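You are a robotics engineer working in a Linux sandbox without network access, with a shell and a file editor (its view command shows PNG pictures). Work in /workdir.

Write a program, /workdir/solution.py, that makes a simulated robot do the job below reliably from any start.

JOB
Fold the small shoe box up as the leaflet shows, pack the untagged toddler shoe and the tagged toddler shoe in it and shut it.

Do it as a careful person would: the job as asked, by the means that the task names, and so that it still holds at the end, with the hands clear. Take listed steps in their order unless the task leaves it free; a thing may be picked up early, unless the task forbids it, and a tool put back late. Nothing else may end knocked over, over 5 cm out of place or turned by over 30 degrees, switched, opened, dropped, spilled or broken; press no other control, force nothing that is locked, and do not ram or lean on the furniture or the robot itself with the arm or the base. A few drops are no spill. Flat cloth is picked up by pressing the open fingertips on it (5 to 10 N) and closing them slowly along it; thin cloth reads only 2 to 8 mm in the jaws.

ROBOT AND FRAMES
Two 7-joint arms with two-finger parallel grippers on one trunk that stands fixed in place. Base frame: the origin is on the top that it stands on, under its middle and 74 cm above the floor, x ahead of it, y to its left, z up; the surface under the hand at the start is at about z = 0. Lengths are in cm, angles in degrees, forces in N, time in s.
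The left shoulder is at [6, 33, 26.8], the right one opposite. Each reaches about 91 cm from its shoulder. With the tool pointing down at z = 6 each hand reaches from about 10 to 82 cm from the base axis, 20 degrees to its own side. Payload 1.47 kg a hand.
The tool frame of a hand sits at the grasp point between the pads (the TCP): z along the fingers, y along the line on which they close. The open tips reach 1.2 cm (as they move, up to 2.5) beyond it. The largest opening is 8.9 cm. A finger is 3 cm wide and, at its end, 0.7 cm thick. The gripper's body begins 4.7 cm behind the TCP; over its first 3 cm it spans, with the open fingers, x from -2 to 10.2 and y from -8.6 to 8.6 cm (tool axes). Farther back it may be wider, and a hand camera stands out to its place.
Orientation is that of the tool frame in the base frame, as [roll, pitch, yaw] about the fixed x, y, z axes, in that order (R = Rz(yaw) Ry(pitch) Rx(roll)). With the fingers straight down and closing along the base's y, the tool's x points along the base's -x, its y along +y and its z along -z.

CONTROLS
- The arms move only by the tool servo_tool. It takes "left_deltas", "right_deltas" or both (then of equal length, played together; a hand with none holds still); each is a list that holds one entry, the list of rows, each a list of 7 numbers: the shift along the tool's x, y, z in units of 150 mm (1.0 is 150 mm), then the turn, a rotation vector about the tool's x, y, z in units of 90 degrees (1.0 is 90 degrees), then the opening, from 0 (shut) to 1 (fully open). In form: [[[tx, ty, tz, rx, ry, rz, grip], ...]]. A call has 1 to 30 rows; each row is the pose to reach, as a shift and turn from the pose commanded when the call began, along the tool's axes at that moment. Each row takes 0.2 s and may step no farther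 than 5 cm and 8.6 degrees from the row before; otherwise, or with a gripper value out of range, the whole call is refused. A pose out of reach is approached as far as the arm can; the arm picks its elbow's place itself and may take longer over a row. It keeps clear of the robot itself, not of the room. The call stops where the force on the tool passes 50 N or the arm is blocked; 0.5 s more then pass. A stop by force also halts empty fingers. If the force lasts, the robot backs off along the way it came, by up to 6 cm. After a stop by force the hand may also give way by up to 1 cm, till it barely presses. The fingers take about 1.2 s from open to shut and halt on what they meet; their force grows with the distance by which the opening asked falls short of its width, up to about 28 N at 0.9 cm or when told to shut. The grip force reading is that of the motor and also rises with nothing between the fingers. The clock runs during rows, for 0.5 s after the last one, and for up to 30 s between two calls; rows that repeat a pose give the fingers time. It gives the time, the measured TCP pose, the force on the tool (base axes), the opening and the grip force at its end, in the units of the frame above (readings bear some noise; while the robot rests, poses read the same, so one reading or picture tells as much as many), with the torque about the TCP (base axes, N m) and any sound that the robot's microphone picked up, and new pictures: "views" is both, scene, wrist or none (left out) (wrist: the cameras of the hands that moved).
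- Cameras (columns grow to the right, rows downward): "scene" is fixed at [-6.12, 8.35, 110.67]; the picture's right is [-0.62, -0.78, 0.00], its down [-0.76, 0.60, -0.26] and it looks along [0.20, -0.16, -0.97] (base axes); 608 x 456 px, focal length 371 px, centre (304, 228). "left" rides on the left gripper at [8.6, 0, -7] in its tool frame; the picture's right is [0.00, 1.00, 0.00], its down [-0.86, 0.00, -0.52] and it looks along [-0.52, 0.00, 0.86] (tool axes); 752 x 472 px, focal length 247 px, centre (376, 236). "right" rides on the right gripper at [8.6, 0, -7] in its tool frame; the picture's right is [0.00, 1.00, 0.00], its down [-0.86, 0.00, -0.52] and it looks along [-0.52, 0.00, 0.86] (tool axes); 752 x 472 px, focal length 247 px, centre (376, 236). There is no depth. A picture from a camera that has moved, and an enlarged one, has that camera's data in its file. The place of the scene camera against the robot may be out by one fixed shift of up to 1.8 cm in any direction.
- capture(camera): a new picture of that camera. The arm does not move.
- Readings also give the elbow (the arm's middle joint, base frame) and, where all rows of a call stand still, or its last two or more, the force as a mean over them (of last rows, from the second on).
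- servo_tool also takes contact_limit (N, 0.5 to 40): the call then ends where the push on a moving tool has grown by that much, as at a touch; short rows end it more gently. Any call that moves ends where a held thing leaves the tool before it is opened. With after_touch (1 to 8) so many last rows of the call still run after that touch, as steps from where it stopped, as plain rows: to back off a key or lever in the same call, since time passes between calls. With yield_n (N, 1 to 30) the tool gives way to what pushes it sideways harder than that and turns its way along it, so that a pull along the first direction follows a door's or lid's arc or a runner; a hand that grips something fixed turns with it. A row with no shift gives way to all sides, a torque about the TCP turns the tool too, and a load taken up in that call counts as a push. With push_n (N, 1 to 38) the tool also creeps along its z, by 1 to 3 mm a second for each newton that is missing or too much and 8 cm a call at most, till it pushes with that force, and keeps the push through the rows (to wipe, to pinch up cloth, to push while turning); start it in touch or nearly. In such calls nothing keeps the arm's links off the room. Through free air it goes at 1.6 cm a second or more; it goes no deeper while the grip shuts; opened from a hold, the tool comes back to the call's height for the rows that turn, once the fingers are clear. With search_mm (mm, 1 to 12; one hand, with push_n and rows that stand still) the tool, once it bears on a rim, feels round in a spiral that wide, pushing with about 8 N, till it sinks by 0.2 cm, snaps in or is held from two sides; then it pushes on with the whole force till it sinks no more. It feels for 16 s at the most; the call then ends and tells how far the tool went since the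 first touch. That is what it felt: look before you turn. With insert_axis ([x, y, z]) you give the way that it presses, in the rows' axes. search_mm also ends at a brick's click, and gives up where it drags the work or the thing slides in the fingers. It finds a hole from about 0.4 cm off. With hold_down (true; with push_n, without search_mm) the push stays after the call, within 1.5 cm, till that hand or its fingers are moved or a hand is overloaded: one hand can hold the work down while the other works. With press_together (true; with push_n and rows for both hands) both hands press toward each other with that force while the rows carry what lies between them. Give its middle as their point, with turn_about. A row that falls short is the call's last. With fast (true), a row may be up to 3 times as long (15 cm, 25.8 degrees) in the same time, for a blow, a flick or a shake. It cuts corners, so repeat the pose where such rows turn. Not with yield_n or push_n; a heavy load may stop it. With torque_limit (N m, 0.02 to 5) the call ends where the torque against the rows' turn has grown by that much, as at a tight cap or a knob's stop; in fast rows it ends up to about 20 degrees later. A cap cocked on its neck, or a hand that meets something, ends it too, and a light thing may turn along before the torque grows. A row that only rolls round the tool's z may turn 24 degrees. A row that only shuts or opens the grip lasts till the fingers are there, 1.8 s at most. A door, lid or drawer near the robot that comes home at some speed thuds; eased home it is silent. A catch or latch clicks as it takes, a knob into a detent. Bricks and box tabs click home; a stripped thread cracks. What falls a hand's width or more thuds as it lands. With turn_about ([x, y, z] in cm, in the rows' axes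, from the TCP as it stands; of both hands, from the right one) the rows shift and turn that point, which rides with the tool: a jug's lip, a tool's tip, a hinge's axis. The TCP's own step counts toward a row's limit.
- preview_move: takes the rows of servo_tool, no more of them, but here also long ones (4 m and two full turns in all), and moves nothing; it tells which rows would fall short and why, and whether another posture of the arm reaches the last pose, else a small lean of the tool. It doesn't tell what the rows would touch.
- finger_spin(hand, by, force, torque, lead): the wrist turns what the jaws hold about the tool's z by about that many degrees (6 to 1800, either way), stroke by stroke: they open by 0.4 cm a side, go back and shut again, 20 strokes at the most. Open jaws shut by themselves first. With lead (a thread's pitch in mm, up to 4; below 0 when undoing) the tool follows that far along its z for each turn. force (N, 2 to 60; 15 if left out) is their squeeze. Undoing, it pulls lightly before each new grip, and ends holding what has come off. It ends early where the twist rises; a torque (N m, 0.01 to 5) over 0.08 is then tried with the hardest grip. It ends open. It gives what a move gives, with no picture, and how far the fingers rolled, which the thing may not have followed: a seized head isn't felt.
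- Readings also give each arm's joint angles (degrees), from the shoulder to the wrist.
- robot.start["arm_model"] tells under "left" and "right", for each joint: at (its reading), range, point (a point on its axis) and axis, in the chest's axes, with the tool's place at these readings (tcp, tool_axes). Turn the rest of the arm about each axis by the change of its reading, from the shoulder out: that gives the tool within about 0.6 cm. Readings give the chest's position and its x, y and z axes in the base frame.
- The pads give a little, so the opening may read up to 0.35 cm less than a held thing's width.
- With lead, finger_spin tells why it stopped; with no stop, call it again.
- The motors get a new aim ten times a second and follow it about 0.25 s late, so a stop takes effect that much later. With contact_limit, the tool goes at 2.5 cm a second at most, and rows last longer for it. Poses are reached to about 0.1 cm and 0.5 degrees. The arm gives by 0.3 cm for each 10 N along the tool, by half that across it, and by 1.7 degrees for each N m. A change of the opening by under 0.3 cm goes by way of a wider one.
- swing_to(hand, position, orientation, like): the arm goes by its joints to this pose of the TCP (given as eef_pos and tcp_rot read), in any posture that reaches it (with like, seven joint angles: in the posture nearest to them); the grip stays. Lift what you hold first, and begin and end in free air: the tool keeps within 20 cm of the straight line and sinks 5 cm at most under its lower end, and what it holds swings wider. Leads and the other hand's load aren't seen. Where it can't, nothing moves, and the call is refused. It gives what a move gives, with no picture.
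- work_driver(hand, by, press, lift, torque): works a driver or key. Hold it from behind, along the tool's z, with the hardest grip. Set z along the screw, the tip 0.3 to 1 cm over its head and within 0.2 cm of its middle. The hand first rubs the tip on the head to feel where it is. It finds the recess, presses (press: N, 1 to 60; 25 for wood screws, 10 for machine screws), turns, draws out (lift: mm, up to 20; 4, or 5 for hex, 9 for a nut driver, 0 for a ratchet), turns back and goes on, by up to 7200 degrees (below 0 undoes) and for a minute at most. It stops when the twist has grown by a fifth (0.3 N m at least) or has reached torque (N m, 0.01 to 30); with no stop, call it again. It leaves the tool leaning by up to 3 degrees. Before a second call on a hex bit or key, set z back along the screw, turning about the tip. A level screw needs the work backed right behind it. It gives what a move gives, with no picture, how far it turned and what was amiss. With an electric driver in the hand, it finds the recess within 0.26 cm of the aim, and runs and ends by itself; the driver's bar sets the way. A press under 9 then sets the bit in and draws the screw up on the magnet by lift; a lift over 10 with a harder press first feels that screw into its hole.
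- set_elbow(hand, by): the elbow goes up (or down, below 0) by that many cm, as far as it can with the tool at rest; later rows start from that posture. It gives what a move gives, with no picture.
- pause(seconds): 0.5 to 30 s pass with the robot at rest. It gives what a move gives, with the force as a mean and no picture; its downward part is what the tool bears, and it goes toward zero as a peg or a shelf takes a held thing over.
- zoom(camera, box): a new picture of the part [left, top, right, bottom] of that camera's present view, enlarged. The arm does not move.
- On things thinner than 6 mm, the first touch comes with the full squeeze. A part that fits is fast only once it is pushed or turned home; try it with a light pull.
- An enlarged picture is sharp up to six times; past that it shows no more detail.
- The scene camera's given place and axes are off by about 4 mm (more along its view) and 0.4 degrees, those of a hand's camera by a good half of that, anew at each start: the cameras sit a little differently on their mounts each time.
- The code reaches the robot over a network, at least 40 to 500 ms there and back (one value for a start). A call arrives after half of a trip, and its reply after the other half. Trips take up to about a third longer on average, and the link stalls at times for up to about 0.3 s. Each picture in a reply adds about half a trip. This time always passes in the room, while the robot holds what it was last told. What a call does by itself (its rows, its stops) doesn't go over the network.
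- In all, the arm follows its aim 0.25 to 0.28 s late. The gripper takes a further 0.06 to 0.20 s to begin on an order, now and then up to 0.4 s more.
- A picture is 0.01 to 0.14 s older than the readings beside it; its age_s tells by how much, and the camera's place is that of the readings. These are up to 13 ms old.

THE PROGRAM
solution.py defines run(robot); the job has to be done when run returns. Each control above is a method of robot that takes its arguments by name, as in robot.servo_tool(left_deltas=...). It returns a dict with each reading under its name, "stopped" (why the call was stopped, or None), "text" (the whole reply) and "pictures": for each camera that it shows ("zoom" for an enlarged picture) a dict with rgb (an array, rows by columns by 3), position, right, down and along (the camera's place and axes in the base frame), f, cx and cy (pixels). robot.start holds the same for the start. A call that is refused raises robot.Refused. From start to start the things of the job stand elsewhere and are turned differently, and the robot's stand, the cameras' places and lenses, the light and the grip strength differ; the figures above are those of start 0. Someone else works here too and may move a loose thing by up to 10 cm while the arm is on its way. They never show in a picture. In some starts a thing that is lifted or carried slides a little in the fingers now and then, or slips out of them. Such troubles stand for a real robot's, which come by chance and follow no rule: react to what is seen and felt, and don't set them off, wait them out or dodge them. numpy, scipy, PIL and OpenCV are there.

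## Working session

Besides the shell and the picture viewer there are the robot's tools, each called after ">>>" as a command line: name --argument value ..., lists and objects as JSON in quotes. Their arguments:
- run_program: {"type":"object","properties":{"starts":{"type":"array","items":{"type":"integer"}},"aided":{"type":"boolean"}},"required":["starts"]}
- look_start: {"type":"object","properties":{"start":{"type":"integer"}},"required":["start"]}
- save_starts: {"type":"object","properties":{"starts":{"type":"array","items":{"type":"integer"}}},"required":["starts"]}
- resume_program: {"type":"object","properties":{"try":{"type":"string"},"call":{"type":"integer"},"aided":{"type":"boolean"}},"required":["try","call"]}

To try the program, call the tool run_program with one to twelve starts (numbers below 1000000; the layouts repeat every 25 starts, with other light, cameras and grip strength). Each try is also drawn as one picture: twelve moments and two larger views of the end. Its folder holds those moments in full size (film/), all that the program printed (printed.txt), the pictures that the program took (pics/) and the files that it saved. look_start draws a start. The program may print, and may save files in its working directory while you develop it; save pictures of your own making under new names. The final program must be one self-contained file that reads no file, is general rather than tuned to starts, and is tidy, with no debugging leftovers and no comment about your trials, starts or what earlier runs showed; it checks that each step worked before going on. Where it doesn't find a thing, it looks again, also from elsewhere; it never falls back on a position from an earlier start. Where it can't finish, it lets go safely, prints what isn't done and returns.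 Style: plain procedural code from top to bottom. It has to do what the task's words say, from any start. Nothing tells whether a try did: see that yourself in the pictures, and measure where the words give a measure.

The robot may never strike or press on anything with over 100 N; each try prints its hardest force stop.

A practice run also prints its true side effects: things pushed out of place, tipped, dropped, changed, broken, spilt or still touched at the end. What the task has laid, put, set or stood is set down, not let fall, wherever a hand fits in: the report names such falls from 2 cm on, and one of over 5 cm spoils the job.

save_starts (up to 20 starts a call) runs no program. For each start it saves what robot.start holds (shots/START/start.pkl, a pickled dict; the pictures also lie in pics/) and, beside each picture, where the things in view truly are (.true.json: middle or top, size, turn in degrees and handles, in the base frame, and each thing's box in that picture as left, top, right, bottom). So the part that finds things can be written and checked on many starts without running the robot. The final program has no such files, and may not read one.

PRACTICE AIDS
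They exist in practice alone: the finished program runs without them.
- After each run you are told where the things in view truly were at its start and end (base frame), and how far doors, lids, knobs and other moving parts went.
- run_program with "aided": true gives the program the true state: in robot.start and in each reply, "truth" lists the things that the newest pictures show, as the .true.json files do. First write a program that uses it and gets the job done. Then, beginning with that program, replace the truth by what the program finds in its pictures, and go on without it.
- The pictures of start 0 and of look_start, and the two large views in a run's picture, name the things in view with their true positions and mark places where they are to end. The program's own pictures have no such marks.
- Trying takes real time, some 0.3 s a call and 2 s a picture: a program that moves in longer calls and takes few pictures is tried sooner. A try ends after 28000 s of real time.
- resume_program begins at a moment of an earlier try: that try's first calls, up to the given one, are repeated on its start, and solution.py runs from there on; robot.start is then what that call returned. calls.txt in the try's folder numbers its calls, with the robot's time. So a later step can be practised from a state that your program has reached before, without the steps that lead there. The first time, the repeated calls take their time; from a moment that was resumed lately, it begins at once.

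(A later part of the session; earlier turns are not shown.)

>>> run_program --starts '[13,14,15,16,17,18,19,20,21,22]' --aided true

```text
start 13: the program ran to its end; ended at 1122 s after 531 calls; force stops 0; side effects: baby box right side is still touched; baby box right inner is still touched; picture: runs/063_start13/film.png
truly, at the start (base frame, cm): small shoe box middle [21.0, 18.3, 0.1], turned -73.0 degrees; untagged toddler shoe middle [31.3, 47.9, 2.6], turned -44.0 degrees; small shoe box inside top [21.4, 18.4, 0.2], turned -73.0 degrees; tagged toddler shoe middle [25.5, -24.6, 2.6], turned 171.0 degrees; small shoe box right back ear middle [32.4, 10.9, 0.1], turned to 0.0 degrees (shut 90.0, open 0.0); small shoe box right lid wing middle [40.8, 14.2, 0.1], turned to 0.0 degrees (shut 90.0, open 0.0); small shoe box right inner wall middle [26.2, 1.0, 0.1], turned to 0.0 degrees (shut 90.0, open 0.0); small shoe box right wall top middle [25.3, 4.2, 0.1], turned to 0.0 degrees (shut 90.0, open 0.0); box leaflet middle [49.7, -19.7, 13.3], turned -91.0 degrees; small shoe box right outer wall middle [24.3, 7.5, 0.1], turned to -0.0 degrees (shut 90.0, open 0.0); small shoe box back wall middle [29.6, 20.9, 0.1], turned to -0.0 degrees (shut 90.0, open 0.0); small shoe box lid middle [38.0, 23.4, 0.1], turned to -0.0 degrees (shut 90.0, open 0.0); small shoe box left inner wall middle [15.8, 35.6, 0.1], turned to 0.0 degrees (shut 90.0, open 0.0); small shoe box tuck flap middle [46.1, 25.8, 0.1], turned to -0.0 degrees (shut 90.0, open 0.0); small shoe box left wall top middle [16.8, 32.4, 0.1], turned to 0.0 degrees (shut 90.0, open 0.0); small shoe box front wall middle [12.5, 15.8, 0.1], turned to 0.0 degrees (shut 90.0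, open 0.0)
truly, at the end (base frame, cm): small shoe box middle [44.3, 45.5, 30.6], turned 139.0 degrees; untagged toddler shoe middle [38.0, 58.4, 2.6], turned -72.0 degrees; small shoe box inside top [44.0, 45.3, 30.3], turned 139.0 degrees; tagged toddler shoe middle [25.5, -24.6, 2.6], turned 171.0 degrees; small shoe box right front ear middle [38.4, 48.6, 37.2], turned to 89.4 degrees (shut 90.0, open 0.0); small shoe box right wall top middle [35.1, 45.6, 35.3], turned to 41.1 degrees (shut 90.0, open 0.0); small shoe box right outer wall middle [36.7, 48.2, 33.9], turned to 89.5 degrees (shut 90.0, open 0.0); small shoe box front wall middle [45.5, 44.4, 37.4], turned to 80.2 degrees (shut 90.0, open 0.0); small shoe box right lid wing middle [30.1, 39.2, 32.0], turned to 100.5 degrees (shut 90.0, open 0.0); small shoe box lid middle [34.6, 35.1, 28.1], turned to -7.2 degrees (shut 90.0, open 0.0); small shoe box left front ear middle [50.0, 38.7, 33.4], turned to 90.4 degrees (shut 90.0, open 0.0); small shoe box left back ear middle [46.5, 37.3, 26.9], turned to 92.9 degrees (shut 90.0, open 0.0); small shoe box left lid wing middle [40.4, 30.4, 28.8], turned to 93.7 degrees (shut 90.0, open 0.0); small shoe box tuck flap middle [31.0, 29.6, 31.6], turned to 61.6 degrees (shut 90.0, open 0.0); small shoe box left outer wall middle [52.6, 38.3, 27.9], turned to -0.6 degrees (shut 90.0, open 0.0); small shoe box left inner wall middle [53.8, 33.6, 28.3], turned to 88.0 degrees (shut 90.0, open 0.0)
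truly, parts that move: small shoe box right back ear turns from 90 (shut) to 0 (open) degrees: 0 at the start, 0 to 161.4 on the way, 89.4 at the end; small shoe box right lid wing turns from 90 (shut) to 0 (open) degrees: 0 at the start, 0 to 170 on the way, 100.5 at the end; small shoe box right inner wall turns from 90 (shut) to 0 (open) degrees: 0 at the start, 0 to 156.4 on the way, 111.8 at the end; small shoe box right wall top turns from 90 (shut) to 0 (open) degrees: 0 at the start, -2.4 to 62.3 on the way, 41.1 at the end; small shoe box right outer wall turns from 90 (shut) to 0 (open) degrees: -0 at the start, -0.1 to 90.5 on the way, 89.5 at the end; small shoe box back wall turns from 90 (shut) to 0 (open) degrees: -0 at the start, -0.2 to 91.8 on the way, 79.8 at the end; small shoe box lid turns from 90 (shut) to 0 (open) degrees: -0 at the start, -20.5 to 0.4 on the way, -7.2 at the end; small shoe box left inner wall turns from 90 (shut) to 0 (open) degrees: 0 at the start, 0 to 155.7 on the way, 88 at the end
Not done: the job stopped while folding the crease ('outer', 1) (the box cannot be made out).
calls 531 pics 88 drags 8 cpu 84 ['434:the left hand was held up: sto']

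start 14: the program ran to its end; ended at 1636 s after 870 calls; force stops 0; side effects: none; picture: runs/063_start14/film.png
truly, at the start (base frame, cm): small shoe box middle [2.8, 18.2, 0.1], turned -81.0 degrees; untagged toddler shoe middle [19.1, 38.8, 2.6], turned -167.0 degrees; small shoe box inside top [3.2, 18.2, 0.2], turned -81.0 degrees; tagged toddler shoe middle [7.4, -17.7, 2.6], turned 148.0 degrees; box leaflet middle [37.6, -17.0, 13.3], turned -109.0 degrees; small shoe box right lid wing middle [21.9, 11.6, 0.1], turned to 0.0 degrees (shut 90.0, open 0.0); small shoe box tuck flap middle [28.6, 22.5, 0.1], turned to -0.0 degrees (shut 90.0, open 0.0); small shoe box lid middle [20.2, 21.1, 0.1], turned to -0.0 degrees (shut 90.0, open 0.0); small shoe box right back ear middle [13.1, 9.4, 0.1], turned to 0.0 degrees (shut 90.0, open 0.0); small shoe box back wall middle [11.6, 19.6, 0.1], turned to -0.0 degrees (shut 90.0, open 0.0); small shoe box left lid wing middle [18.8, 30.6, 0.1], turned to 0.0 degrees (shut 90.0, open 0.0); small shoe box right inner wall middle [5.8, 0.3, 0.1], turned to 0.0 degrees (shut 90.0, open 0.0); small shoe box right wall top middle [5.2, 3.6, 0.1], turned to 0.0 degrees (shut 90.0, open 0.0); small shoe box right outer wall middle [4.7, 7.0, 0.1], turned to -0.0 degrees (shut 90.0, open 0.0); small shoe box left inner wall middle [-0.2, 36.0, 0.1], turned to 0.0 degrees (shut 90.0, open 0.0)
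truly, at the end (base frame, cm): small shoe box middle [26.2, 14.7, 0.1], turned 101.0 degrees; untagged toddler shoe middle [23.0, 14.3, 2.8], turned -171.0 degrees; small shoe box inside top [25.8, 14.6, 0.2], turned 101.0 degrees; tagged toddler shoe middle [28.2, 15.2, 2.8], turned -165.0 degrees; small shoe box tuck flap middle [26.6, 14.8, 17.0], turned to 76.5 degrees (shut 90.0, open 0.0); box leaflet middle [37.6, -17.0, 13.3], turned -109.0 degrees; small shoe box left lid wing middle [25.8, 7.5, 11.3], turned to 95.7 degrees (shut 90.0, open 0.0); small shoe box lid middle [22.2, 13.9, 11.9], turned to 17.1 degrees (shut 90.0, open 0.0); small shoe box left wall top middle [27.8, 7.0, 6.5], turned to 86.1 degrees (shut 90.0, open 0.0); small shoe box right wall top middle [24.7, 22.4, 6.5], turned to 84.7 degrees (shut 90.0, open 0.0); small shoe box left outer wall middle [27.8, 6.8, 3.3], turned to 89.6 degrees (shut 90.0, open 0.0); small shoe box front wall middle [31.8, 15.8, 3.3], turned to 89.9 degrees (shut 90.0, open 0.0); small shoe box back wall middle [20.6, 13.6, 3.3], turned to 89.6 degrees (shut 90.0, open 0.0); small shoe box right inner wall middle [24.7, 22.1, 3.4], turned to 94.7 degrees (shut 90.0, open 0.0); small shoe box right outer wall middle [24.6, 22.7, 3.3], turned to 89.6 degrees (shut 90.0, open 0.0)
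truly, parts that move: small shoe box right lid wing turns from 90 (shut) to 0 (open) degrees: 0 at the start, 0 to 166.1 on the way, 98.2 at the end; small shoe box tuck flap turns from 90 (shut) to 0 (open) degrees: -0 at the start, -0 to 132.4 on the way, 76.5 at the end; small shoe box lid turns from 90 (shut) to 0 (open) degrees: -0 at the start, -20.8 to 33.6 on the way, 17.1 at the end; small shoe box right back ear turns from 90 (shut) to 0 (open) degrees: 0 at the start, 0 to 160.9 on the way, 89.5 at the end; small shoe box back wall turns from 90 (shut) to 0 (open) degrees: -0 at the start, -0.3 to 90.7 on the way, 89.6 at the end; small shoe box left lid wing turns from 90 (shut) to 0 (open) degrees: 0 at the start, -0.1 to 166.9 on the way, 95.7 at the end; small shoe box right inner wall turns from 90 (shut) to 0 (open) degrees: 0 at the start, 0 to 155.1 on the way, 94.7 at the end; small shoe box right wall top turns from 90 (shut) to 0 (open) degrees: 0 at the start, 0 to 88.3 on the way, 84.7 at the end
Not done: the job stopped while shutting the lid (the box cannot be made out).
calls 870 pics 143 drags 15 cpu 131 ['18:the shoe has been moved']

start 15: the program ran to its end; ended at 897 s after 491 calls; force stops 0; side effects: none; picture: runs/063_start15/film.png
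truly, at the start (base frame, cm): small shoe box middle [7.3, -16.4, 0.1], turned -98.0 degrees; untagged toddler shoe middle [26.3, 12.9, 2.6], turned -11.0 degrees; small shoe box inside top [7.7, -16.4, 0.2], turned -98.0 degrees; tagged toddler shoe middle [25.7, -34.7, 2.7], turned -36.0 degrees; heel light middle [15.5, -94.0, 0.9], turned -95.0 degrees; packed blue carton middle [54.7, 31.5, 11.0], turned -92.0 degrees; small shoe box left lid wing middle [26.2, -9.3, 0.1], turned to 0.0 degrees (shut 90.0, open 0.0); small shoe box tuck flap middle [33.2, -20.0, 0.1], turned to 0.0 degrees (shut 90.0, open 0.0); cell lid middle [22.5, -94.0, 0.5], turned -90.0 degrees; shank middle [5.5, -99.0, 0.5], turned -98.0 degrees; coin cell middle [29.0, -94.0, 1.8], turned -90.0 degrees; small shoe box lid middle [24.8, -18.8, 0.1], turned to -0.0 degrees (shut 90.0, open 0.0); packed blue carton middle [54.5, 32.0, 3.7], turned -87.0 degrees; cell rest middle [29.0, -94.0, 0.8], turned -90.0 degrees; small shoe box left back ear middle [17.3, -7.3, 0.1], turned to 0.0 degrees (shut 90.0, open 0.0)
truly, at the end (base frame, cm): small shoe box middle [35.4, 1.3, 3.9], turned 122.0 degrees; untagged toddler shoe middle [32.8, 35.5, 2.6], turned -10.0 degrees; small shoe box inside top [35.1, 1.1, 3.7], turned 122.0 degrees; tagged toddler shoe middle [30.7, -40.3, 2.6], turned -45.0 degrees; small shoe box right inner wall middle [23.8, 10.4, 9.4], turned to 43.9 degrees (shut 90.0, open 0.0); small shoe box right wall top middle [26.0, 11.0, 7.0], turned to -0.7 degrees (shut 90.0, open 0.0); small shoe box right front ear middle [31.6, 8.1, 8.6], turned to 91.1 degrees (shut 90.0, open 0.0); small shoe box right outer wall middle [28.6, 9.5, 5.4], turned to 38.9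 degrees (shut 90.0, open 0.0); packed blue carton middle [54.7, 31.5, 11.0], turned -92.0 degrees; small shoe box front wall middle [37.3, 2.5, 10.3], turned to 85.2 degrees (shut 90.0, open 0.0); packed blue carton middle [54.5, 32.0, 3.7], turned -87.0 degrees; small shoe box right back ear middle [25.3, 4.0, 2.8], turned to 93.3 degrees (shut 90.0, open 0.0); small shoe box left front ear middle [39.8, -5.1, 8.7], turned to 91.2 degrees (shut 90.0, open 0.0); small shoe box back wall middle [29.1, -2.6, 0.3], turned to 45.4 degrees (shut 90.0, open 0.0); small shoe box right lid wing middle [17.7, -1.2, 2.7], turned to 89.9 degrees (shut 90.0, open 0.0); small shoe box left outer wall middle [41.4, -8.3, 4.0], turned to 0.1 degrees (shut 90.0, open 0.0)
truly, parts that move: small shoe box left lid wing turns from 90 (shut) to 0 (open) degrees: 0 at the start, -0.1 to 168.6 on the way, 96.5 at the end; small shoe box tuck flap turns from 90 (shut) to 0 (open) degrees: 0 at the start, 0 to 129.1 on the way, 58.7 at the end; small shoe box lid turns from 90 (shut) to 0 (open) degrees: -0 at the start, -19.3 to 0.4 on the way, -4.8 at the end; small shoe box left back ear turns from 90 (shut) to 0 (open) degrees: 0 at the start, 0 to 159.6 on the way, 91.3 at the end; small shoe box right lid wing turns from 90 (shut) to 0 (open) degrees: -0 at the start, -0 to 168.1 on the way, 89.9 at the end; small shoe box back wall turns from 90 (shut) to 0 (open) degrees: -0 at the start, -0.2 to 91.9 on the way, 45.4 at the end; small shoe box left outer wall turns from 90 (shut) to 0 (open) degrees: -0 at the start, -0.2 to 0.8 on the way, 0.1 at the end; small shoe box left wall top turns from 90 (shut) to 0 (open) degrees: -0 at the start, -0 to 16 on the way, 4.3 at the end
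Not done: the job stopped while folding the crease ('outer', 1) (the box cannot be made out).
calls 491 pics 77 drags 5 cpu 91 ['470:the box is not as it should be']

start 16: the program ran to its end; ended at 1163 s after 654 calls; force stops 0; side effects: none; picture: runs/063_start16/film.png
truly, at the start (base frame, cm): small shoe box middle [9.9, 14.4, 0.1], turned -91.0 degrees; untagged toddler shoe middle [29.5, 39.5, 2.6], turned -13.0 degrees; tagged toddler shoe middle [20.9, -26.8, 2.6], turned 100.0 degrees; packed blue carton middle [54.7, 51.5, 11.0], turned -92.0 degrees; small shoe box tuck flap middle [36.1, 13.9, 0.1], turned to -0.0 degrees (shut 90.0, open 0.0); small shoe box right lid wing middle [27.6, 4.4, 0.1], turned to 0.0 degrees (shut 90.0, open 0.0); packed blue carton middle [54.5, 52.0, 3.7], turned -87.0 degrees; small shoe box lid middle [27.6, 14.1, 0.1], turned to -0.0 degrees (shut 90.0, open 0.0); small shoe box right back ear middle [18.5, 3.8, 0.1], turned to 0.0 degrees (shut 90.0, open 0.0); small shoe box back wall middle [18.9, 14.2, 0.1], turned to -0.0 degrees (shut 90.0, open 0.0); small shoe box left lid wing middle [27.9, 23.7, 0.1], turned to 0.0 degrees (shut 90.0, open 0.0); box leaflet middle [44.3, -28.3, 13.3], turned -96.0 degrees; small shoe box left back ear middle [18.9, 24.6, 0.1], turned to 0.0 degrees (shut 90.0, open 0.0); small shoe box right outer wall middle [9.8, 3.1, 0.1], turned to -0.0 degrees (shut 90.0, open 0.0); small shoe box right inner wall middle [9.7, -3.8, 0.1], turned to 0.0 degrees (shut 90.0, open 0.0)
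truly, at the end (base frame, cm): small shoe box middle [35.2, 19.5, 2.0], turned 99.0 degrees; untagged toddler shoe middle [27.1, 55.7, 2.6], turned -29.0 degrees; small shoe box inside top [34.8, 19.4, 1.9], turned 99.0 degrees; tagged toddler shoe middle [24.7, -17.8, 2.6], turned 122.0 degrees; small shoe box front wall middle [40.3, 20.3, 7.0], turned to 74.0 degrees (shut 90.0, open 0.0); small shoe box right front ear middle [36.6, 27.6, 6.8], turned to 90.6 degrees (shut 90.0, open 0.0); small shoe box right inner wall middle [30.5, 32.8, 8.9], turned to 42.7 degrees (shut 90.0, open 0.0); small shoe box right outer wall middle [32.8, 29.9, 3.8], turned to 37.3 degrees (shut 90.0, open 0.0); small shoe box left front ear middle [39.1, 12.2, 6.8], turned to 90.8 degrees (shut 90.0, open 0.0); small shoe box right wall top middle [31.7, 32.4, 5.8], turned to 2.9 degrees (shut 90.0, open 0.0); small shoe box left inner wall middle [36.7, 4.4, 5.0], turned to 87.0 degrees (shut 90.0, open 0.0); small shoe box left back ear middle [28.2, 10.5, 2.7], turned to 93.1 degrees (shut 90.0, open 0.0); small shoe box right back ear middle [25.7, 25.7, 2.7], turned to 92.8 degrees (shut 90.0, open 0.0); small shoe box left lid wing middle [19.1, 9.6, 2.5], turned to 93.3 degrees (shut 90.0, open 0.0); small shoe box left outer wall middle [37.1, 8.3, 2.0], turned to 0.3 degrees (shut 90.0, open 0.0); small shoe box back wall middle [26.7, 18.1, 0.1], turned to 19.9 degrees (shut 90.0, open 0.0)
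truly, parts that move: small shoe box tuck flap turns from 90 (shut) to 0 (open) degrees: -0 at the start, -0 to 131 on the way, 73.5 at the end; small shoe box right lid wing turns from 90 (shut) to 0 (open) degrees: 0 at the start, 0 to 166.8 on the way, 90.4 at the end; small shoe box lid turns from 90 (shut) to 0 (open) degrees: -0 at the start, -1 to 0.4 on the way, -1 at the end; small shoe box right back ear turns from 90 (shut) to 0 (open) degrees: 0 at the start, 0 to 162.9 on the way, 92.8 at the end; small shoe box back wall turns from 90 (shut) to 0 (open) degrees: -0 at the start, -0.2 to 23 on the way, 19.9 at the end; small shoe box left lid wing turns from 90 (shut) to 0 (open) degrees: 0 at the start, -0.1 to 165.5 on the way, 93.3 at the end; small shoe box left back ear turns from 90 (shut) to 0 (open) degrees: 0 at the start, 0 to 162.6 on the way, 93.1 at the end; small shoe box right outer wall turns from 90 (shut) to 0 (open) degrees: -0 at the start, -0.1 to 79.3 on the way, 37.3 at the end
Not done: the job stopped while folding the crease ('outer', 1) (the box is not as it should be).
calls 654 pics 117 drags 6 cpu 124 ['480:the finger slid off the back e', '515:the box is not as it should be', '549:the box is not as it should be', '583:the box is not as it should be', '617:the box is not as it should be', '651:the box is not as it should be']

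start 17: the program ran to its end; ended at 1206 s after 651 calls; force stops 0; side effects: none; picture: runs/063_start17/film.png
truly, at the start (base frame, cm): small shoe box middle [12.1, 17.5, 0.1], turned -100.0 degrees; untagged toddler shoe middle [30.3, 39.4, 2.6], turned 19.0 degrees; small shoe box inside top [12.4, 17.5, 0.2], turned -100.0 degrees; tagged toddler shoe middle [16.9, -18.1, 2.6], turned 1.0 degrees; box leaflet middle [49.5, -7.2, 13.3], turned -100.0 degrees; small shoe box tuck flap middle [37.8, 12.9, 0.1], turned to -0.0 degrees (shut 90.0, open 0.0); packed blue carton middle [54.7, 56.5, 11.0], turned -92.0 degrees; small shoe box lid middle [29.5, 14.4, 0.1], turned to -0.0 degrees (shut 90.0, open 0.0); small shoe box right lid wing middle [27.9, 4.9, 0.1], turned to 0.0 degrees (shut 90.0, open 0.0); small shoe box left lid wing middle [31.3, 23.9, 0.1], turned to 0.0 degrees (shut 90.0, open 0.0); packed blue carton middle [54.5, 57.0, 3.7], turned -87.0 degrees; small shoe box back wall middle [20.8, 15.9, 0.1], turned to -0.0 degrees (shut 90.0, open 0.0); small shoe box right back ear middle [18.8, 5.8, 0.1], turned to 0.0 degrees (shut 90.0, open 0.0); small shoe box left back ear middle [22.5, 26.2, 0.1], turned to 0.0 degrees (shut 90.0, open 0.0); small shoe box right outer wall middle [10.1, 6.4, 0.1], turned to -0.0 degrees (shut 90.0, open 0.0); small shoe box left inner wall middle [15.3, 35.3, 0.1], turned to 0.0 degrees (shut 90.0, open 0.0)
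truly, at the end (base frame, cm): small shoe box middle [27.6, 16.6, 3.9], turned 102.0 degrees; untagged toddler shoe middle [12.4, 65.2, 2.6], turned 47.0 degrees; small shoe box inside top [27.2, 16.5, 3.7], turned 102.0 degrees; tagged toddler shoe middle [21.0, -14.3, 2.6], turned -14.0 degrees; small shoe box right inner wall middle [19.9, 28.9, 9.4], turned to 48.4 degrees (shut 90.0, open 0.0); small shoe box right wall top middle [22.1, 29.0, 6.9], turned to 0.1 degrees (shut 90.0, open 0.0); small shoe box right front ear middle [26.3, 24.3, 8.7], turned to 89.5 degrees (shut 90.0, open 0.0); small shoe box right outer wall middle [24.0, 26.7, 5.4], turned to 37.7 degrees (shut 90.0, open 0.0); small shoe box front wall middle [29.9, 17.1, 10.3], turned to 83.9 degrees (shut 90.0, open 0.0); packed blue carton middle [54.7, 56.5, 11.0], turned -92.0 degrees; small shoe box right back ear middle [19.0, 22.6, 2.8], turned to 93.6 degrees (shut 90.0, open 0.0); packed blue carton middle [54.5, 57.0, 3.7], turned -87.0 degrees; small shoe box left front ear middle [29.6, 9.0, 8.7], turned to 90.5 degrees (shut 90.0, open 0.0); small shoe box back wall middle [20.3, 15.0, 0.3], turned to 45.3 degrees (shut 90.0, open 0.0); small shoe box right lid wing middle [10.0, 20.2, 2.7], turned to 89.8 degrees (shut 90.0, open 0.0); small shoe box left inner wall middle [28.7, 1.4, 6.3], turned to 87.1 degrees (shut 90.0, open 0.0)
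truly, parts that move: small shoe box tuck flap turns from 90 (shut) to 0 (open) degrees: -0 at the start, -0 to 132.4 on the way, 60.7 at the end; small shoe box lid turns from 90 (shut) to 0 (open) degrees: -0 at the start, -20.9 to 0.1 on the way, -8.1 at the end; small shoe box right lid wing turns from 90 (shut) to 0 (open) degrees: 0 at the start, 0 to 168.5 on the way, 89.8 at the end; small shoe box left lid wing turns from 90 (shut) to 0 (open) degrees: 0 at the start, -0.1 to 165.3 on the way, 94.9 at the end; small shoe box back wall turns from 90 (shut) to 0 (open) degrees: -0 at the start, -0.1 to 91.9 on the way, 45.3 at the end; small shoe box right back ear turns from 90 (shut) to 0 (open) degrees: 0 at the start, 0 to 164 on the way, 93.6 at the end; small shoe box left back ear turns from 90 (shut) to 0 (open) degrees: 0 at the start, 0 to 161.1 on the way, 92.1 at the end; small shoe box right outer wall turns from 90 (shut) to 0 (open) degrees: -0 at the start, -0.1 to 79.5 on the way, 37.7 at the end
Not done: the job stopped while folding the crease ('outer', 1) (the box cannot be made out).
calls 651 pics 117 drags 17 cpu 117 ['628:the box is not as it should be']

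start 18: the program ran to its end; ended at 1625 s after 780 calls; force stops 0; side effects: none; picture: runs/063_start18/film.png
truly, at the start (base frame, cm): small shoe box middle [9.8, 17.8, 0.1], turned -80.0 degrees; untagged toddler shoe middle [31.2, 41.5, 2.6], turned 61.0 degrees; small shoe box inside top [10.2, 17.9, 0.2], turned -80.0 degrees; tagged toddler shoe middle [17.5, -9.4, 2.6], turned -32.0 degrees; box leaflet middle [47.0, -17.3, 13.3], turned -85.0 degrees; small shoe box left lid wing middle [25.8, 30.3, 0.1], turned to 0.0 degrees (shut 90.0, open 0.0); packed blue carton middle [54.7, 61.5, 11.0], turned -92.0 degrees; small shoe box tuck flap middle [35.6, 22.2, 0.1], turned to -0.0 degrees (shut 90.0, open 0.0); small shoe box right lid wing middle [29.0, 11.2, 0.1], turned to 0.0 degrees (shut 90.0, open 0.0); small shoe box left back ear middle [16.7, 29.5, 0.1], turned to 0.0 degrees (shut 90.0, open 0.0); small shoe box lid middle [27.2, 20.8, 0.1], turned to -0.0 degrees (shut 90.0, open 0.0); packed blue carton middle [54.5, 62.0, 3.7], turned -87.0 degrees; small shoe box back wall middle [18.6, 19.3, 0.1], turned to -0.0 degrees (shut 90.0, open 0.0); small shoe box right back ear middle [20.1, 9.0, 0.1], turned to 0.0 degrees (shut 90.0, open 0.0)
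truly, at the end (base frame, cm): small shoe box lid middle [33.3, 34.5, 6.3], turned to 93.5 degrees (shut 90.0, open 0.0); small shoe box front wall middle [36.7, 29.5, 3.3], turned to 90.0 degrees (shut 90.0, open 0.0); small shoe box tuck flap middle [36.5, 29.8, 3.2], turned to 85.9 degrees (shut 90.0, open 0.0); small shoe box left wall top middle [27.0, 29.8, 6.5], turned to 86.8 degrees (shut 90.0, open 0.0); small shoe box right wall top middle [40.0, 38.7, 6.5], turned to 88.1 degrees (shut 90.0, open 0.0); small shoe box back wall middle [30.2, 39.0, 3.3], turned to 88.6 degrees (shut 90.0, open 0.0); small shoe box left inner wall middle [27.2, 30.0, 3.4], turned to 92.6 degrees (shut 90.0, open 0.0); small shoe box right inner wall middle [39.7, 38.5, 3.4], turned to 91.3 degrees (shut 90.0, open 0.0); small shoe box left outer wall middle [26.8, 29.7, 3.3], turned to 89.6 degrees (shut 90.0, open 0.0); small shoe box right outer wall middle [40.2, 38.8, 3.3], turned to 89.6 degrees (shut 90.0, open 0.0); packed blue carton middle [54.9, 61.9, 11.0], turned -93.0 degrees; packed blue carton middle [54.7, 62.4, 3.7], turned -88.0 degrees; box leaflet middle [47.0, -17.3, 13.3], turned -85.0 degrees
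truly, parts that move: small shoe box left lid wing turns from 90 (shut) to 0 (open) degrees: 0 at the start, -0.1 to 168.1 on the way, 96.9 at the end; small shoe box tuck flap turns from 90 (shut) to 0 (open) degrees: -0 at the start, -0 to 130.1 on the way, 85.9 at the end; small shoe box right lid wing turns from 90 (shut) to 0 (open) degrees: 0 at the start, 0 to 165.8 on the way, 94.6 at the end; small shoe box left back ear turns from 90 (shut) to 0 (open) degrees: 0 at the start, 0 to 158.1 on the way, 89.5 at the end; small shoe box lid turns from 90 (shut) to 0 (open) degrees: -0 at the start, -23.7 to 93.5 on the way, 93.5 at the end; small shoe box back wall turns from 90 (shut) to 0 (open) degrees: -0 at the start, -0.2 to 91.8 on the way, 88.6 at the end; small shoe box right back ear turns from 90 (shut) to 0 (open) degrees: 0 at the start, 0 to 164.8 on the way, 89.5 at the end; small shoe box right inner wall turns from 90 (shut) to 0 (open) degrees: 0 at the start, -0.1 to 152.9 on the way, 91.3 at the end
calls 780 pics 124 drags 13 cpu 118 ['516:the box is not as it should be', '685:the left hand was held up: sto']

start 19: the program ran to its end; ended at 267 s after 168 calls; force stops 0; side effects: none; picture: runs/063_start19/film.png
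truly, at the start (base frame, cm): small shoe box middle [6.2, 17.9, 0.1], turned -105.0 degrees; untagged toddler shoe middle [24.9, 49.6, 2.6], turned -17.0 degrees; tagged toddler shoe middle [1.9, -19.1, 2.6], turned -6.0 degrees; small shoe box tuck flap middle [31.5, 11.3, 0.1], turned to -0.0 degrees (shut 90.0, open 0.0); box leaflet middle [46.8, -16.7, 13.3], turned -91.0 degrees; packed blue carton middle [54.7, 61.5, 11.0], turned -92.0 degrees; small shoe box lid middle [23.3, 13.5, 0.1], turned to -0.0 degrees (shut 90.0, open 0.0); small shoe box left lid wing middle [25.9, 22.8, 0.1], turned to 0.0 degrees (shut 90.0, open 0.0); small shoe box right lid wing middle [21.0, 4.1, 0.1], turned to 0.0 degrees (shut 90.0, open 0.0); packed blue carton middle [54.5, 62.0, 3.7], turned -87.0 degrees; small shoe box left back ear middle [17.3, 25.8, 0.1], turned to 0.0 degrees (shut 90.0, open 0.0); small shoe box back wall middle [14.8, 15.7, 0.1], turned to -0.0 degrees (shut 90.0, open 0.0); small shoe box right back ear middle [12.0, 5.7, 0.1], turned to 0.0 degrees (shut 90.0, open 0.0)
truly, at the end (base frame, cm): small shoe box middle [6.2, 17.9, 0.1], turned -105.0 degrees; untagged toddler shoe middle [20.7, 63.3, 2.6], turned 0.0 degrees; small shoe box inside top [6.6, 17.8, 0.2], turned -105.0 degrees; tagged toddler shoe middle [0.5, -18.8, 2.6], turned -2.0 degrees; small shoe box lid middle [23.3, 13.5, 0.1], turned to -0.0 degrees (shut 90.0, open 0.0); small shoe box tuck flap middle [31.5, 11.3, 0.1], turned to -0.0 degrees (shut 90.0, open 0.0); small shoe box right lid wing middle [21.0, 4.1, 0.1], turned to 0.0 degrees (shut 90.0, open 0.0); small shoe box back wall middle [14.8, 15.7, 0.1], turned to -0.0 degrees (shut 90.0, open 0.0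); small shoe box left lid wing middle [25.9, 22.8, 0.1], turned to 0.0 degrees (shut 90.0, open 0.0); small shoe box right back ear middle [12.0, 5.7, 0.1], turned to 0.0 degrees (shut 90.0, open 0.0); small shoe box right inner wall middle [1.6, 0.4, 0.1], turned to 0.0 degrees (shut 90.0, open 0.0); small shoe box left back ear middle [17.3, 25.8, 0.1], turned to 0.0 degrees (shut 90.0, open 0.0); small shoe box right wall top middle [2.5, 3.7, 0.1], turned to 0.0 degrees (shut 90.0, open 0.0)
truly, parts that move: small shoe box tuck flap turns from 90 (shut) to 0 (open) degrees: -0 at the start, -0 to -0 on the way, -0 at the end; small shoe box lid turns from 90 (shut) to 0 (open) degrees: -0 at the start, -0 to -0 on the way, -0 at the end; small shoe box left lid wing turns from 90 (shut) to 0 (open) degrees: 0 at the start, 0 to 0 on the way, 0 at the end; small shoe box right lid wing turns from 90 (shut) to 0 (open) degrees: 0 at the start, 0 to 0 on the way, 0 at the end; small shoe box left back ear turns from 90 (shut) to 0 (open) degrees: 0 at the start, 0 to 0 on the way, 0 at the end; small shoe box back wall turns from 90 (shut) to 0 (open) degrees: -0 at the start, -0 to -0 on the way, -0 at the end; small shoe box right back ear turns from 90 (shut) to 0 (open) degrees: 0 at the start, 0 to 0 on the way, 0 at the end; small shoe box left inner wall turns from 90 (shut) to 0 (open) degrees: 0 at the start, 0 to 0 on the way, 0 at the end
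Not done: the job stopped while moving a shoe aside (the shoe has been moved).
calls 168 pics 53 drags 0 cpu 36 ['39:the right hand was held up: st', '72:the shoe has been moved', '96:the shoe has been moved', '120:the shoe has been moved', '144:the shoe has been moved', '168:the shoe has been moved']

start 20: the program ran to its end; ended at 1482 s after 825 calls; force stops 0; side effects: none; picture: runs/063_start20/film.png
truly, at the start (base frame, cm): small shoe box middle [9.0, 15.6, 0.1], turned -68.0 degrees; untagged toddler shoe middle [28.2, 34.0, 2.7], turned -124.0 degrees; tagged toddler shoe middle [20.4, -17.3, 2.6], turned -13.0 degrees; box leaflet middle [49.3, -8.0, 13.3], turned -99.0 degrees; packed blue carton middle [54.7, 56.5, 11.0], turned -92.0 degrees; small shoe box right lid wing middle [29.2, 13.3, 0.1], turned to 0.0 degrees (shut 90.0, open 0.0); small shoe box right back ear middle [21.0, 9.2, 0.1], turned to -0.0 degrees (shut 90.0, open 0.0); small shoe box tuck flap middle [33.3, 25.4, 0.1], turned to 0.0 degrees (shut 90.0, open 0.0); small shoe box lid middle [25.4, 22.2, 0.1], turned to -0.0 degrees (shut 90.0, open 0.0); packed blue carton middle [54.5, 57.0, 3.7], turned -87.0 degrees; small shoe box right inner wall middle [15.8, -1.2, 0.1], turned to -0.0 degrees (shut 90.0, open 0.0); small shoe box back wall middle [17.3, 18.9, 0.1], turned to -0.0 degrees (shut 90.0, open 0.0); small shoe box right wall top middle [14.6, 1.9, 0.1], turned to -0.0 degrees (shut 90.0, open 0.0); small shoe box right outer wall middle [13.3, 5.1, 0.1], turned to -0.0 degrees (shut 90.0, open 0.0); small shoe box left lid wing middle [21.9, 31.2, 0.1], turned to -0.0 degrees (shut 90.0, open 0.0)
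truly, at the end (base frame, cm): small shoe box middle [30.2, 16.4, 2.1], turned 95.0 degrees; untagged toddler shoe middle [36.0, 63.2, 2.6], turned -76.0 degrees; small shoe box inside top [29.8, 16.4, 2.1], turned 95.0 degrees; tagged toddler shoe middle [21.6, -14.7, 2.6], turned -19.0 degrees; small shoe box right inner wall middle [26.3, 30.3, 8.8], turned to 46.2 degrees (shut 90.0, open 0.0); small shoe box right wall top middle [27.5, 29.7, 5.7], turned to -0.8 degrees (shut 90.0, open 0.0); small shoe box right front ear middle [31.8, 24.4, 6.8], turned to 91.6 degrees (shut 90.0, open 0.0); small shoe box left front ear middle [33.3, 8.9, 6.8], turned to 90.3 degrees (shut 90.0, open 0.0); small shoe box right outer wall middle [28.5, 27.0, 3.9], turned to 35.7 degrees (shut 90.0, open 0.0); small shoe box front wall middle [35.1, 16.9, 7.2], turned to 77.4 degrees (shut 90.0, open 0.0); small shoe box left inner wall middle [30.5, 1.4, 5.1], turned to 88.1 degrees (shut 90.0, open 0.0); packed blue carton middle [54.7, 56.5, 11.0], turned -92.0 degrees; small shoe box right back ear middle [21.1, 23.3, 2.7], turned to 92.7 degrees (shut 90.0, open 0.0); small shoe box left back ear middle [22.6, 8.0, 2.7], turned to 92.8 degrees (shut 90.0, open 0.0); small shoe box left outer wall middle [31.3, 5.2, 2.1], turned to 0.3 degrees (shut 90.0, open 0.0); small shoe box left wall top middle [31.6, 1.8, 2.1], turned to 1.0 degrees (shut 90.0, open 0.0)
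truly, parts that move: small shoe box right lid wing turns from 90 (shut) to 0 (open) degrees: 0 at the start, 0 to 167.7 on the way, 90.3 at the end; small shoe box right back ear turns from 90 (shut) to 0 (open) degrees: -0 at the start, -0 to 162.6 on the way, 92.7 at the end; small shoe box tuck flap turns from 90 (shut) to 0 (open) degrees: 0 at the start, 0 to 132.5 on the way, 74.1 at the end; small shoe box lid turns from 90 (shut) to 0 (open) degrees: -0 at the start, -1.2 to 0.6 on the way, -0.9 at the end; small shoe box right inner wall turns from 90 (shut) to 0 (open) degrees: -0 at the start, -0 to 156.2 on the way, 46.2 at the end; small shoe box back wall turns from 90 (shut) to 0 (open) degrees: -0 at the start, -0.2 to 22.8 on the way, 21.2 at the end; small shoe box right wall top turns from 90 (shut) to 0 (open) degrees: -0 at the start, -2.5 to 15 on the way, -0.8 at the end; small shoe box right outer wall turns from 90 (shut) to 0 (open) degrees: -0 at the start, -0.1 to 78.2 on the way, 35.7 at the end
Not done: the job stopped while folding the crease ('outer', 1) (the box cannot be made out).
calls 825 pics 166 drags 21 cpu 115 ['622:the finger slid off the back e', '649:the box is not as it should be', '687:the box is not as it should be', '736:the jaws missed the card', '796:the box has been moved']

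start 21: the program ran to its end; ended at 1091 s after 591 calls; force stops 1, the hardest at 50 N; side effects: baby box flap is still touched; picture: runs/063_start21/film.png
truly, at the start (base frame, cm): small shoe box middle [18.6, 23.3, 0.1], turned -97.0 degrees; untagged toddler shoe middle [28.7, 43.6, 2.6], turned -178.0 degrees; small shoe box inside top [19.0, 23.3, 0.2], turned -97.0 degrees; tagged toddler shoe middle [9.9, -14.1, 2.6], turned -39.0 degrees; box leaflet middle [43.9, -14.5, 13.3], turned -75.0 degrees; small shoe box right lid wing middle [35.1, 11.6, 0.1], turned to 0.0 degrees (shut 90.0, open 0.0); small shoe box right back ear middle [26.0, 12.0, 0.1], turned to 0.0 degrees (shut 90.0, open 0.0); small shoe box tuck flap middle [44.5, 20.2, 0.1], turned to -0.0 degrees (shut 90.0, open 0.0); small shoe box lid middle [36.1, 21.2, 0.1], turned to -0.0 degrees (shut 90.0, open 0.0); packed blue carton middle [54.7, 61.5, 11.0], turned -92.0 degrees; small shoe box back wall middle [27.4, 22.3, 0.1], turned to -0.0 degrees (shut 90.0, open 0.0); small shoe box right wall top middle [16.8, 8.7, 0.1], turned to 0.0 degrees (shut 90.0, open 0.0); small shoe box right inner wall middle [16.4, 5.4, 0.1], turned to 0.0 degrees (shut 90.0, open 0.0); small shoe box right outer wall middle [17.2, 12.1, 0.1], turned to -0.0 degrees (shut 90.0, open 0.0); small shoe box left lid wing middle [37.4, 30.8, 0.1], turned to 0.0 degrees (shut 90.0, open 0.0); packed blue carton middle [54.5, 62.0, 3.7], turned -87.0 degrees
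truly, at the end (base frame, cm): small shoe box middle [36.9, 40.5, 2.5], turned 117.0 degrees; untagged toddler shoe middle [36.4, 68.7, 2.6], turned -147.0 degrees; small shoe box inside top [36.6, 40.3, 2.4], turned 117.0 degrees; tagged toddler shoe middle [14.3, -8.4, 2.6], turned -37.0 degrees; small shoe box front wall middle [40.6, 42.3, 7.8], turned to 85.9 degrees (shut 90.0, open 0.0); small shoe box left front ear middle [42.0, 34.3, 6.8], turned to 90.6 degrees (shut 90.0, open 0.0); small shoe box right front ear middle [34.9, 48.2, 6.8], turned to 91.1 degrees (shut 90.0, open 0.0); small shoe box right inner wall middle [27.9, 51.4, 9.2], turned to 46.3 degrees (shut 90.0, open 0.0); small shoe box left inner wall middle [42.6, 26.4, 5.4], turned to 86.4 degrees (shut 90.0, open 0.0); small shoe box right wall top middle [29.4, 51.5, 6.2], turned to -0.6 degrees (shut 90.0, open 0.0); small shoe box left back ear middle [34.0, 30.2, 3.5], turned to 90.2 degrees (shut 90.0, open 0.0); small shoe box left lid wing middle [25.7, 26.9, 5.9], turned to 95.8 degrees (shut 90.0, open 0.0); small shoe box right outer wall middle [31.4, 49.6, 4.3], turned to 38.4 degrees (shut 90.0, open 0.0); small shoe box left outer wall middle [42.0, 30.4, 2.5], turned to 0.4 degrees (shut 90.0, open 0.0); small shoe box right back ear middle [27.0, 44.0, 3.5], turned to 93.8 degrees (shut 90.0, open 0.0); small shoe box right lid wing middle [19.2, 39.6, 5.9], turned to 89.4 degrees (shut 90.0, open 0.0)
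truly, parts that move: small shoe box right lid wing turns from 90 (shut) to 0 (open) degrees: 0 at the start, 0 to 164.9 on the way, 89.4 at the end; small shoe box right back ear turns from 90 (shut) to 0 (open) degrees: 0 at the start, 0 to 164.1 on the way, 93.8 at the end; small shoe box tuck flap turns from 90 (shut) to 0 (open) degrees: -0 at the start, -0 to 129.1 on the way, 59.2 at the end; small shoe box lid turns from 90 (shut) to 0 (open) degrees: -0 at the start, -18.6 to 0.3 on the way, -5.4 at the end; small shoe box back wall turns from 90 (shut) to 0 (open) degrees: -0 at the start, -0.3 to 91.9 on the way, 43.7 at the end; small shoe box right wall top turns from 90 (shut) to 0 (open) degrees: 0 at the start, -2.6 to 14.6 on the way, -0.6 at the end; small shoe box right inner wall turns from 90 (shut) to 0 (open) degrees: 0 at the start, 0 to 156.4 on the way, 46.3 at the end; small shoe box right outer wall turns from 90 (shut) to 0 (open) degrees: -0 at the start, -0.2 to 78.2 on the way, 38.4 at the end
Not done: the job stopped while folding the crease ('outer', 1) (the box cannot be made out).
calls 591 pics 101 drags 11 cpu 91 ['22:the shoe has been moved', '65:the left hand was held up: sto', '563:the box is not as it should be']

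start 22: the program ran to its end; ended at 1654 s after 871 calls; force stops 0; side effects: none; picture: runs/063_start22/film.png
truly, at the start (base frame, cm): small shoe box middle [6.5, 17.8, 0.1], turned -104.0 degrees; untagged toddler shoe middle [35.8, 46.6, 2.6], turned -151.0 degrees; tagged toddler shoe middle [33.7, -1.7, 2.6], turned -74.0 degrees; packed blue carton middle [54.7, 61.5, 11.0], turned -92.0 degrees; small shoe box tuck flap middle [31.8, 11.3, 0.1], turned to -0.0 degrees (shut 90.0, open 0.0); box leaflet middle [52.2, -17.0, 13.3], turned -91.0 degrees; packed blue carton middle [54.5, 62.0, 3.7], turned -87.0 degrees; small shoe box lid middle [23.6, 13.4, 0.1], turned to -0.0 degrees (shut 90.0, open 0.0); small shoe box left lid wing middle [26.1, 22.7, 0.1], turned to 0.0 degrees (shut 90.0, open 0.0); small shoe box right lid wing middle [21.4, 4.0, 0.1], turned to 0.0 degrees (shut 90.0, open 0.0); small shoe box back wall middle [15.1, 15.6, 0.1], turned to -0.0 degrees (shut 90.0, open 0.0); small shoe box left back ear middle [17.5, 25.7, 0.1], turned to 0.0 degrees (shut 90.0, open 0.0); small shoe box right back ear middle [12.4, 5.6, 0.1], turned to 0.0 degrees (shut 90.0, open 0.0)
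truly, at the end (base frame, cm): small shoe box middle [35.3, 29.9, 1.8], turned 123.0 degrees; untagged toddler shoe middle [31.0, 63.9, 2.6], turned -178.0 degrees; small shoe box inside top [35.0, 29.7, 1.8], turned 123.0 degrees; tagged toddler shoe middle [30.2, -9.3, 2.6], turned -85.0 degrees; small shoe box right inner wall middle [26.3, 39.8, 8.8], turned to 57.4 degrees (shut 90.0, open 0.0); small shoe box right front ear middle [33.4, 38.0, 6.5], turned to 90.2 degrees (shut 90.0, open 0.0); small shoe box front wall middle [39.8, 32.8, 6.7], turned to 73.9 degrees (shut 90.0, open 0.0); small shoe box right wall top middle [27.0, 40.5, 5.7], turned to 1.1 degrees (shut 90.0, open 0.0); small shoe box left front ear middle [42.0, 24.8, 6.5], turned to 89.4 degrees (shut 90.0, open 0.0); small shoe box right outer wall middle [29.0, 38.5, 3.7], turned to 37.5 degrees (shut 90.0, open 0.0); small shoe box right back ear middle [24.0, 31.8, 2.7], turned to 93.2 degrees (shut 90.0, open 0.0); small shoe box left back ear middle [32.4, 18.9, 2.7], turned to 93.2 degrees (shut 90.0, open 0.0); small shoe box right lid wing middle [16.6, 26.5, 2.6], turned to 89.1 degrees (shut 90.0, open 0.0); small shoe box back wall middle [28.0, 25.2, 0.2], turned to 18.3 degrees (shut 90.0, open 0.0); small shoe box left inner wall middle [42.7, 16.7, 4.8], turned to 87.2 degrees (shut 90.0, open 0.0); small shoe box left outer wall middle [41.4, 20.4, 1.8], turned to 0.2 degrees (shut 90.0, open 0.0)
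truly, parts that move: small shoe box tuck flap turns from 90 (shut) to 0 (open) degrees: -0 at the start, -0.1 to 129.9 on the way, 72.8 at the end; small shoe box lid turns from 90 (shut) to 0 (open) degrees: -0 at the start, -1.8 to 0.3 on the way, -1.5 at the end; small shoe box left lid wing turns from 90 (shut) to 0 (open) degrees: 0 at the start, -0.1 to 163 on the way, 88.9 at the end; small shoe box right lid wing turns from 90 (shut) to 0 (open) degrees: 0 at the start, 0 to 166.4 on the way, 89.1 at the end; small shoe box back wall turns from 90 (shut) to 0 (open) degrees: -0 at the start, -0.3 to 21 on the way, 18.3 at the end; small shoe box left back ear turns from 90 (shut) to 0 (open) degrees: 0 at the start, 0 to 163.1 on the way, 93.2 at the end; small shoe box right back ear turns from 90 (shut) to 0 (open) degrees: 0 at the start, 0 to 163.5 on the way, 93.2 at the end; small shoe box left inner wall turns from 90 (shut) to 0 (open) degrees: 0 at the start, 0 to 154.4 on the way, 87.2 at the end
Not done: the job stopped while folding the crease ('outer', 1) (the box cannot be made out).
calls 871 pics 159 drags 14 cpu 134 ['24:the jaws missed the shoe', '587:the finger slid off the back e', '614:the box is not as it should be', '637:the box is not as it should be', '842:the box is not as it should be']
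```

```bash
cd /workdir; for s in 15 16; do echo == $s; tail -22 runs/063_start$s/log.txt | cut -c1-170; done; cat lt.py
```

```text
== 15
374 t694   hover l -0.1,0.0,0.0 err(0.0,-0.1,-0.0) r95 w6 d0.17
381 t704   hover r 0.0,-0.0,0.0 err(0.0,-0.1,0.1) r142 w1 d0.08
395 t734 look 38.2,-1.6,64.4 err(0.0,-0.0,0.2) r243 w6 d0.06 w+=90/90 w-=97/97
395 t734 == folding the crease ('outer', 1)
395 t734 arranged m2.2 [('l', 0), ('r', -30)] cpu0
399 t740   hover r 0.1,-0.1,-0.1 err(0.1,-0.1,0.2) r122 w4 d0.08
406 t749   hover l -0.0,-0.1,0.5 err(0.0,0.0,0.3) r133 w14 d0.09
419 t770 look 38.4,-1.8,64.5 err(0.1,-0.1,0.1) r347 w13 d0.06 o+=40/40 i+=42/44
419 t770 == folding the crease ('outer', 1)
419 t770 drag l -4.0,-5.7,5.7 -> 38.3,1.8,110.3
428 t786   hover l -0.0,0.1,-0.2 err(0.1,-0.0,-0.0) r118 w5 d0.10
436 t800 look 38.4,1.7,110.2 err(0.1,-0.1,0.1) r296 w18 d0.06
439 t806 arranged m2.1 [('l', 0), ('r', 0)] cpu4
445 t814   hover l 0.1,0.0,0.0 err(0.1,-0.1,0.1) r143 w5 d0.08
454 t826   hover r -0.0,0.1,0.0 err(0.1,-0.1,-0.1) r158 w2 d0.06
470 t858 AGAIN the box is not as it should be make_fold>roll_wall>approach>approach
474 t863   view_of 37.4,-0.4 32 r30 w349 d0.23
477 t867   view_of 37.4,-0.4 35 r105 w324 d0.19
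481 t876   view_of 37.4,-0.4 38 r120 w268 d0.26
485 t884   view_of 28.0,8.0 41 r100 w186 d0.29
487 t888   view_of 28.0,8.0 44 r105 w152 d0.20
491 t896 END
== 16
568 t1020   view_of 28.0,8.0 41 r289 w138 d0.09
571 t1025 look 35.3,19.5,98.6 err(-0.2,-0.1,0.3) r364 w80 d0.07
571 t1025 arranged m3.0 [('l', 0), ('r', 0)] cpu0
576 t1034   hover l -0.5,0.1,1.3 err(-0.2,-0.1,-0.0) r106 w35 d0.11
583 t1044 AGAIN the box is not as it should be make_fold>roll_wall>raise_back>approach>approach
588 t1050   view_of 33.8,17.5 32 r280 w139 d0.08
591 t1055   view_of 33.8,17.5 35 r37 w163 d0.54
598 t1068   view_of 33.8,17.5 38 r281 w108 d0.08
602 t1075   view_of 28.0,8.0 41 r292 w122 d0.09
605 t1080 look 35.2,19.6,98.8 err(-0.2,-0.0,0.5) r371 w79 d0.07 tuck=81/74
605 t1080 arranged m3.0 [('l', 0), ('r', 0)] cpu0
610 t1088   hover l -0.5,0.1,1.1 err(-0.2,-0.0,0.2) r106 w35 d0.11
617 t1099 AGAIN the box is not as it should be make_fold>roll_wall>raise_back>approach>approach
622 t1105   view_of 33.8,17.6 32 r281 w137 d0.08
625 t1110   view_of 33.8,17.6 35 r8 w182 d0.72
632 t1124   view_of 33.8,17.6 38 r281 w110 d0.08
636 t1131   view_of 28.0,8.0 41 r284 w129 d0.09
639 t1137 look 35.1,19.5,99.3 err(-0.2,-0.0,0.5) r365 w83 d0.07 be-=97/93
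639 t1137 arranged m2.9 [('l', 0), ('r', 0)] cpu0
644 t1145   hover l -0.5,0.1,1.1 err(-0.2,-0.0,0.7) r103 w35 d0.11
651 t1157 AGAIN the box is not as it should be make_fold>roll_wall>raise_back>approach>approach
654 t1163 END
# lt.py RUN a b hand names... : fingertip/force in box frame plus true crease angles
import json,sys,glob,numpy as np
from scipy.spatial.transform import Rotation as Rot
d=sorted(glob.glob('/workdir/runs/*'+sys.argv[1]))[-1]
a,b=int(sys.argv[2]),int(sys.argv[3]); hs=[{'l':'left','r':'right'}[c] for c in sys.argv[4]]
KEY = {'front wall': 'front', 'back wall': 'back', 'lid': 'lid', 'tuck flap': 'tuck'}
for s,n in (('+','right '),('-','left ')):
    for x,y in (('front ear','fe'),('back ear','be'),('lid wing','w'),('outer wall','o'),('wall top','t'),('inner wall','i')): KEY[n+x]=y+s
for l in open(d+'/log.txt'):
    w=l.split()
    if int(w[0])<=a and w[2]=='look': P=np.array(w[3].split(','),float)
B=Rot.from_euler('z',P[2],degrees=True).as_matrix()
def f(v,n=1): return ','.join('%.*f'%(n,x) for x in v)
for l in map(json.loads,open(d+'/log.jsonl')):
    r=l['r']
    if a<=l['n']<=b and 'left_eef_pos' in r and l['name']!='capture':
        o=[]; T={}
        for t in r.get('truth') or []:
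            k=t['name'][15:]
            if k in KEY: T[KEY[k]]='%.0f'%t['now']
            if t['name']=='small shoe box': T['box']=f((np.array(t['centre'])-P*(1,1,0))@B)+',%.0f'%((t['yaw']-P[2]+180)%360-180)
        for h in hs:
            R=Rot.from_euler('xyz',r[h+'_tcp_rot'],degrees=True).as_matrix(); w=r[h+'_width']
            p=(r[h+'_eef_pos']+R[:,2]*(-3.2+np.sqrt(5.7**2-(w/2-.85)**2))-P*(1,1,0))@B
            o.append('%s(%s) F(%s) w%.1f'%(h[0],f(p),f(np.array(r.get(h+'_mean force',r[h+'_wrist_force']))@B,0),w))
        print(l['n'],'t%.0f'%r['t'],''.join(k[0]+str(len(v[0])) for k,v in l['kw'].items() if 'delt' in k) or l['name'][:2],*o,*['%s=%s'%(k,T.get(k,'?')) for k in sys.argv[5:]],(r['stopped'] or '')[15:50],r.get('heard') or '')
```

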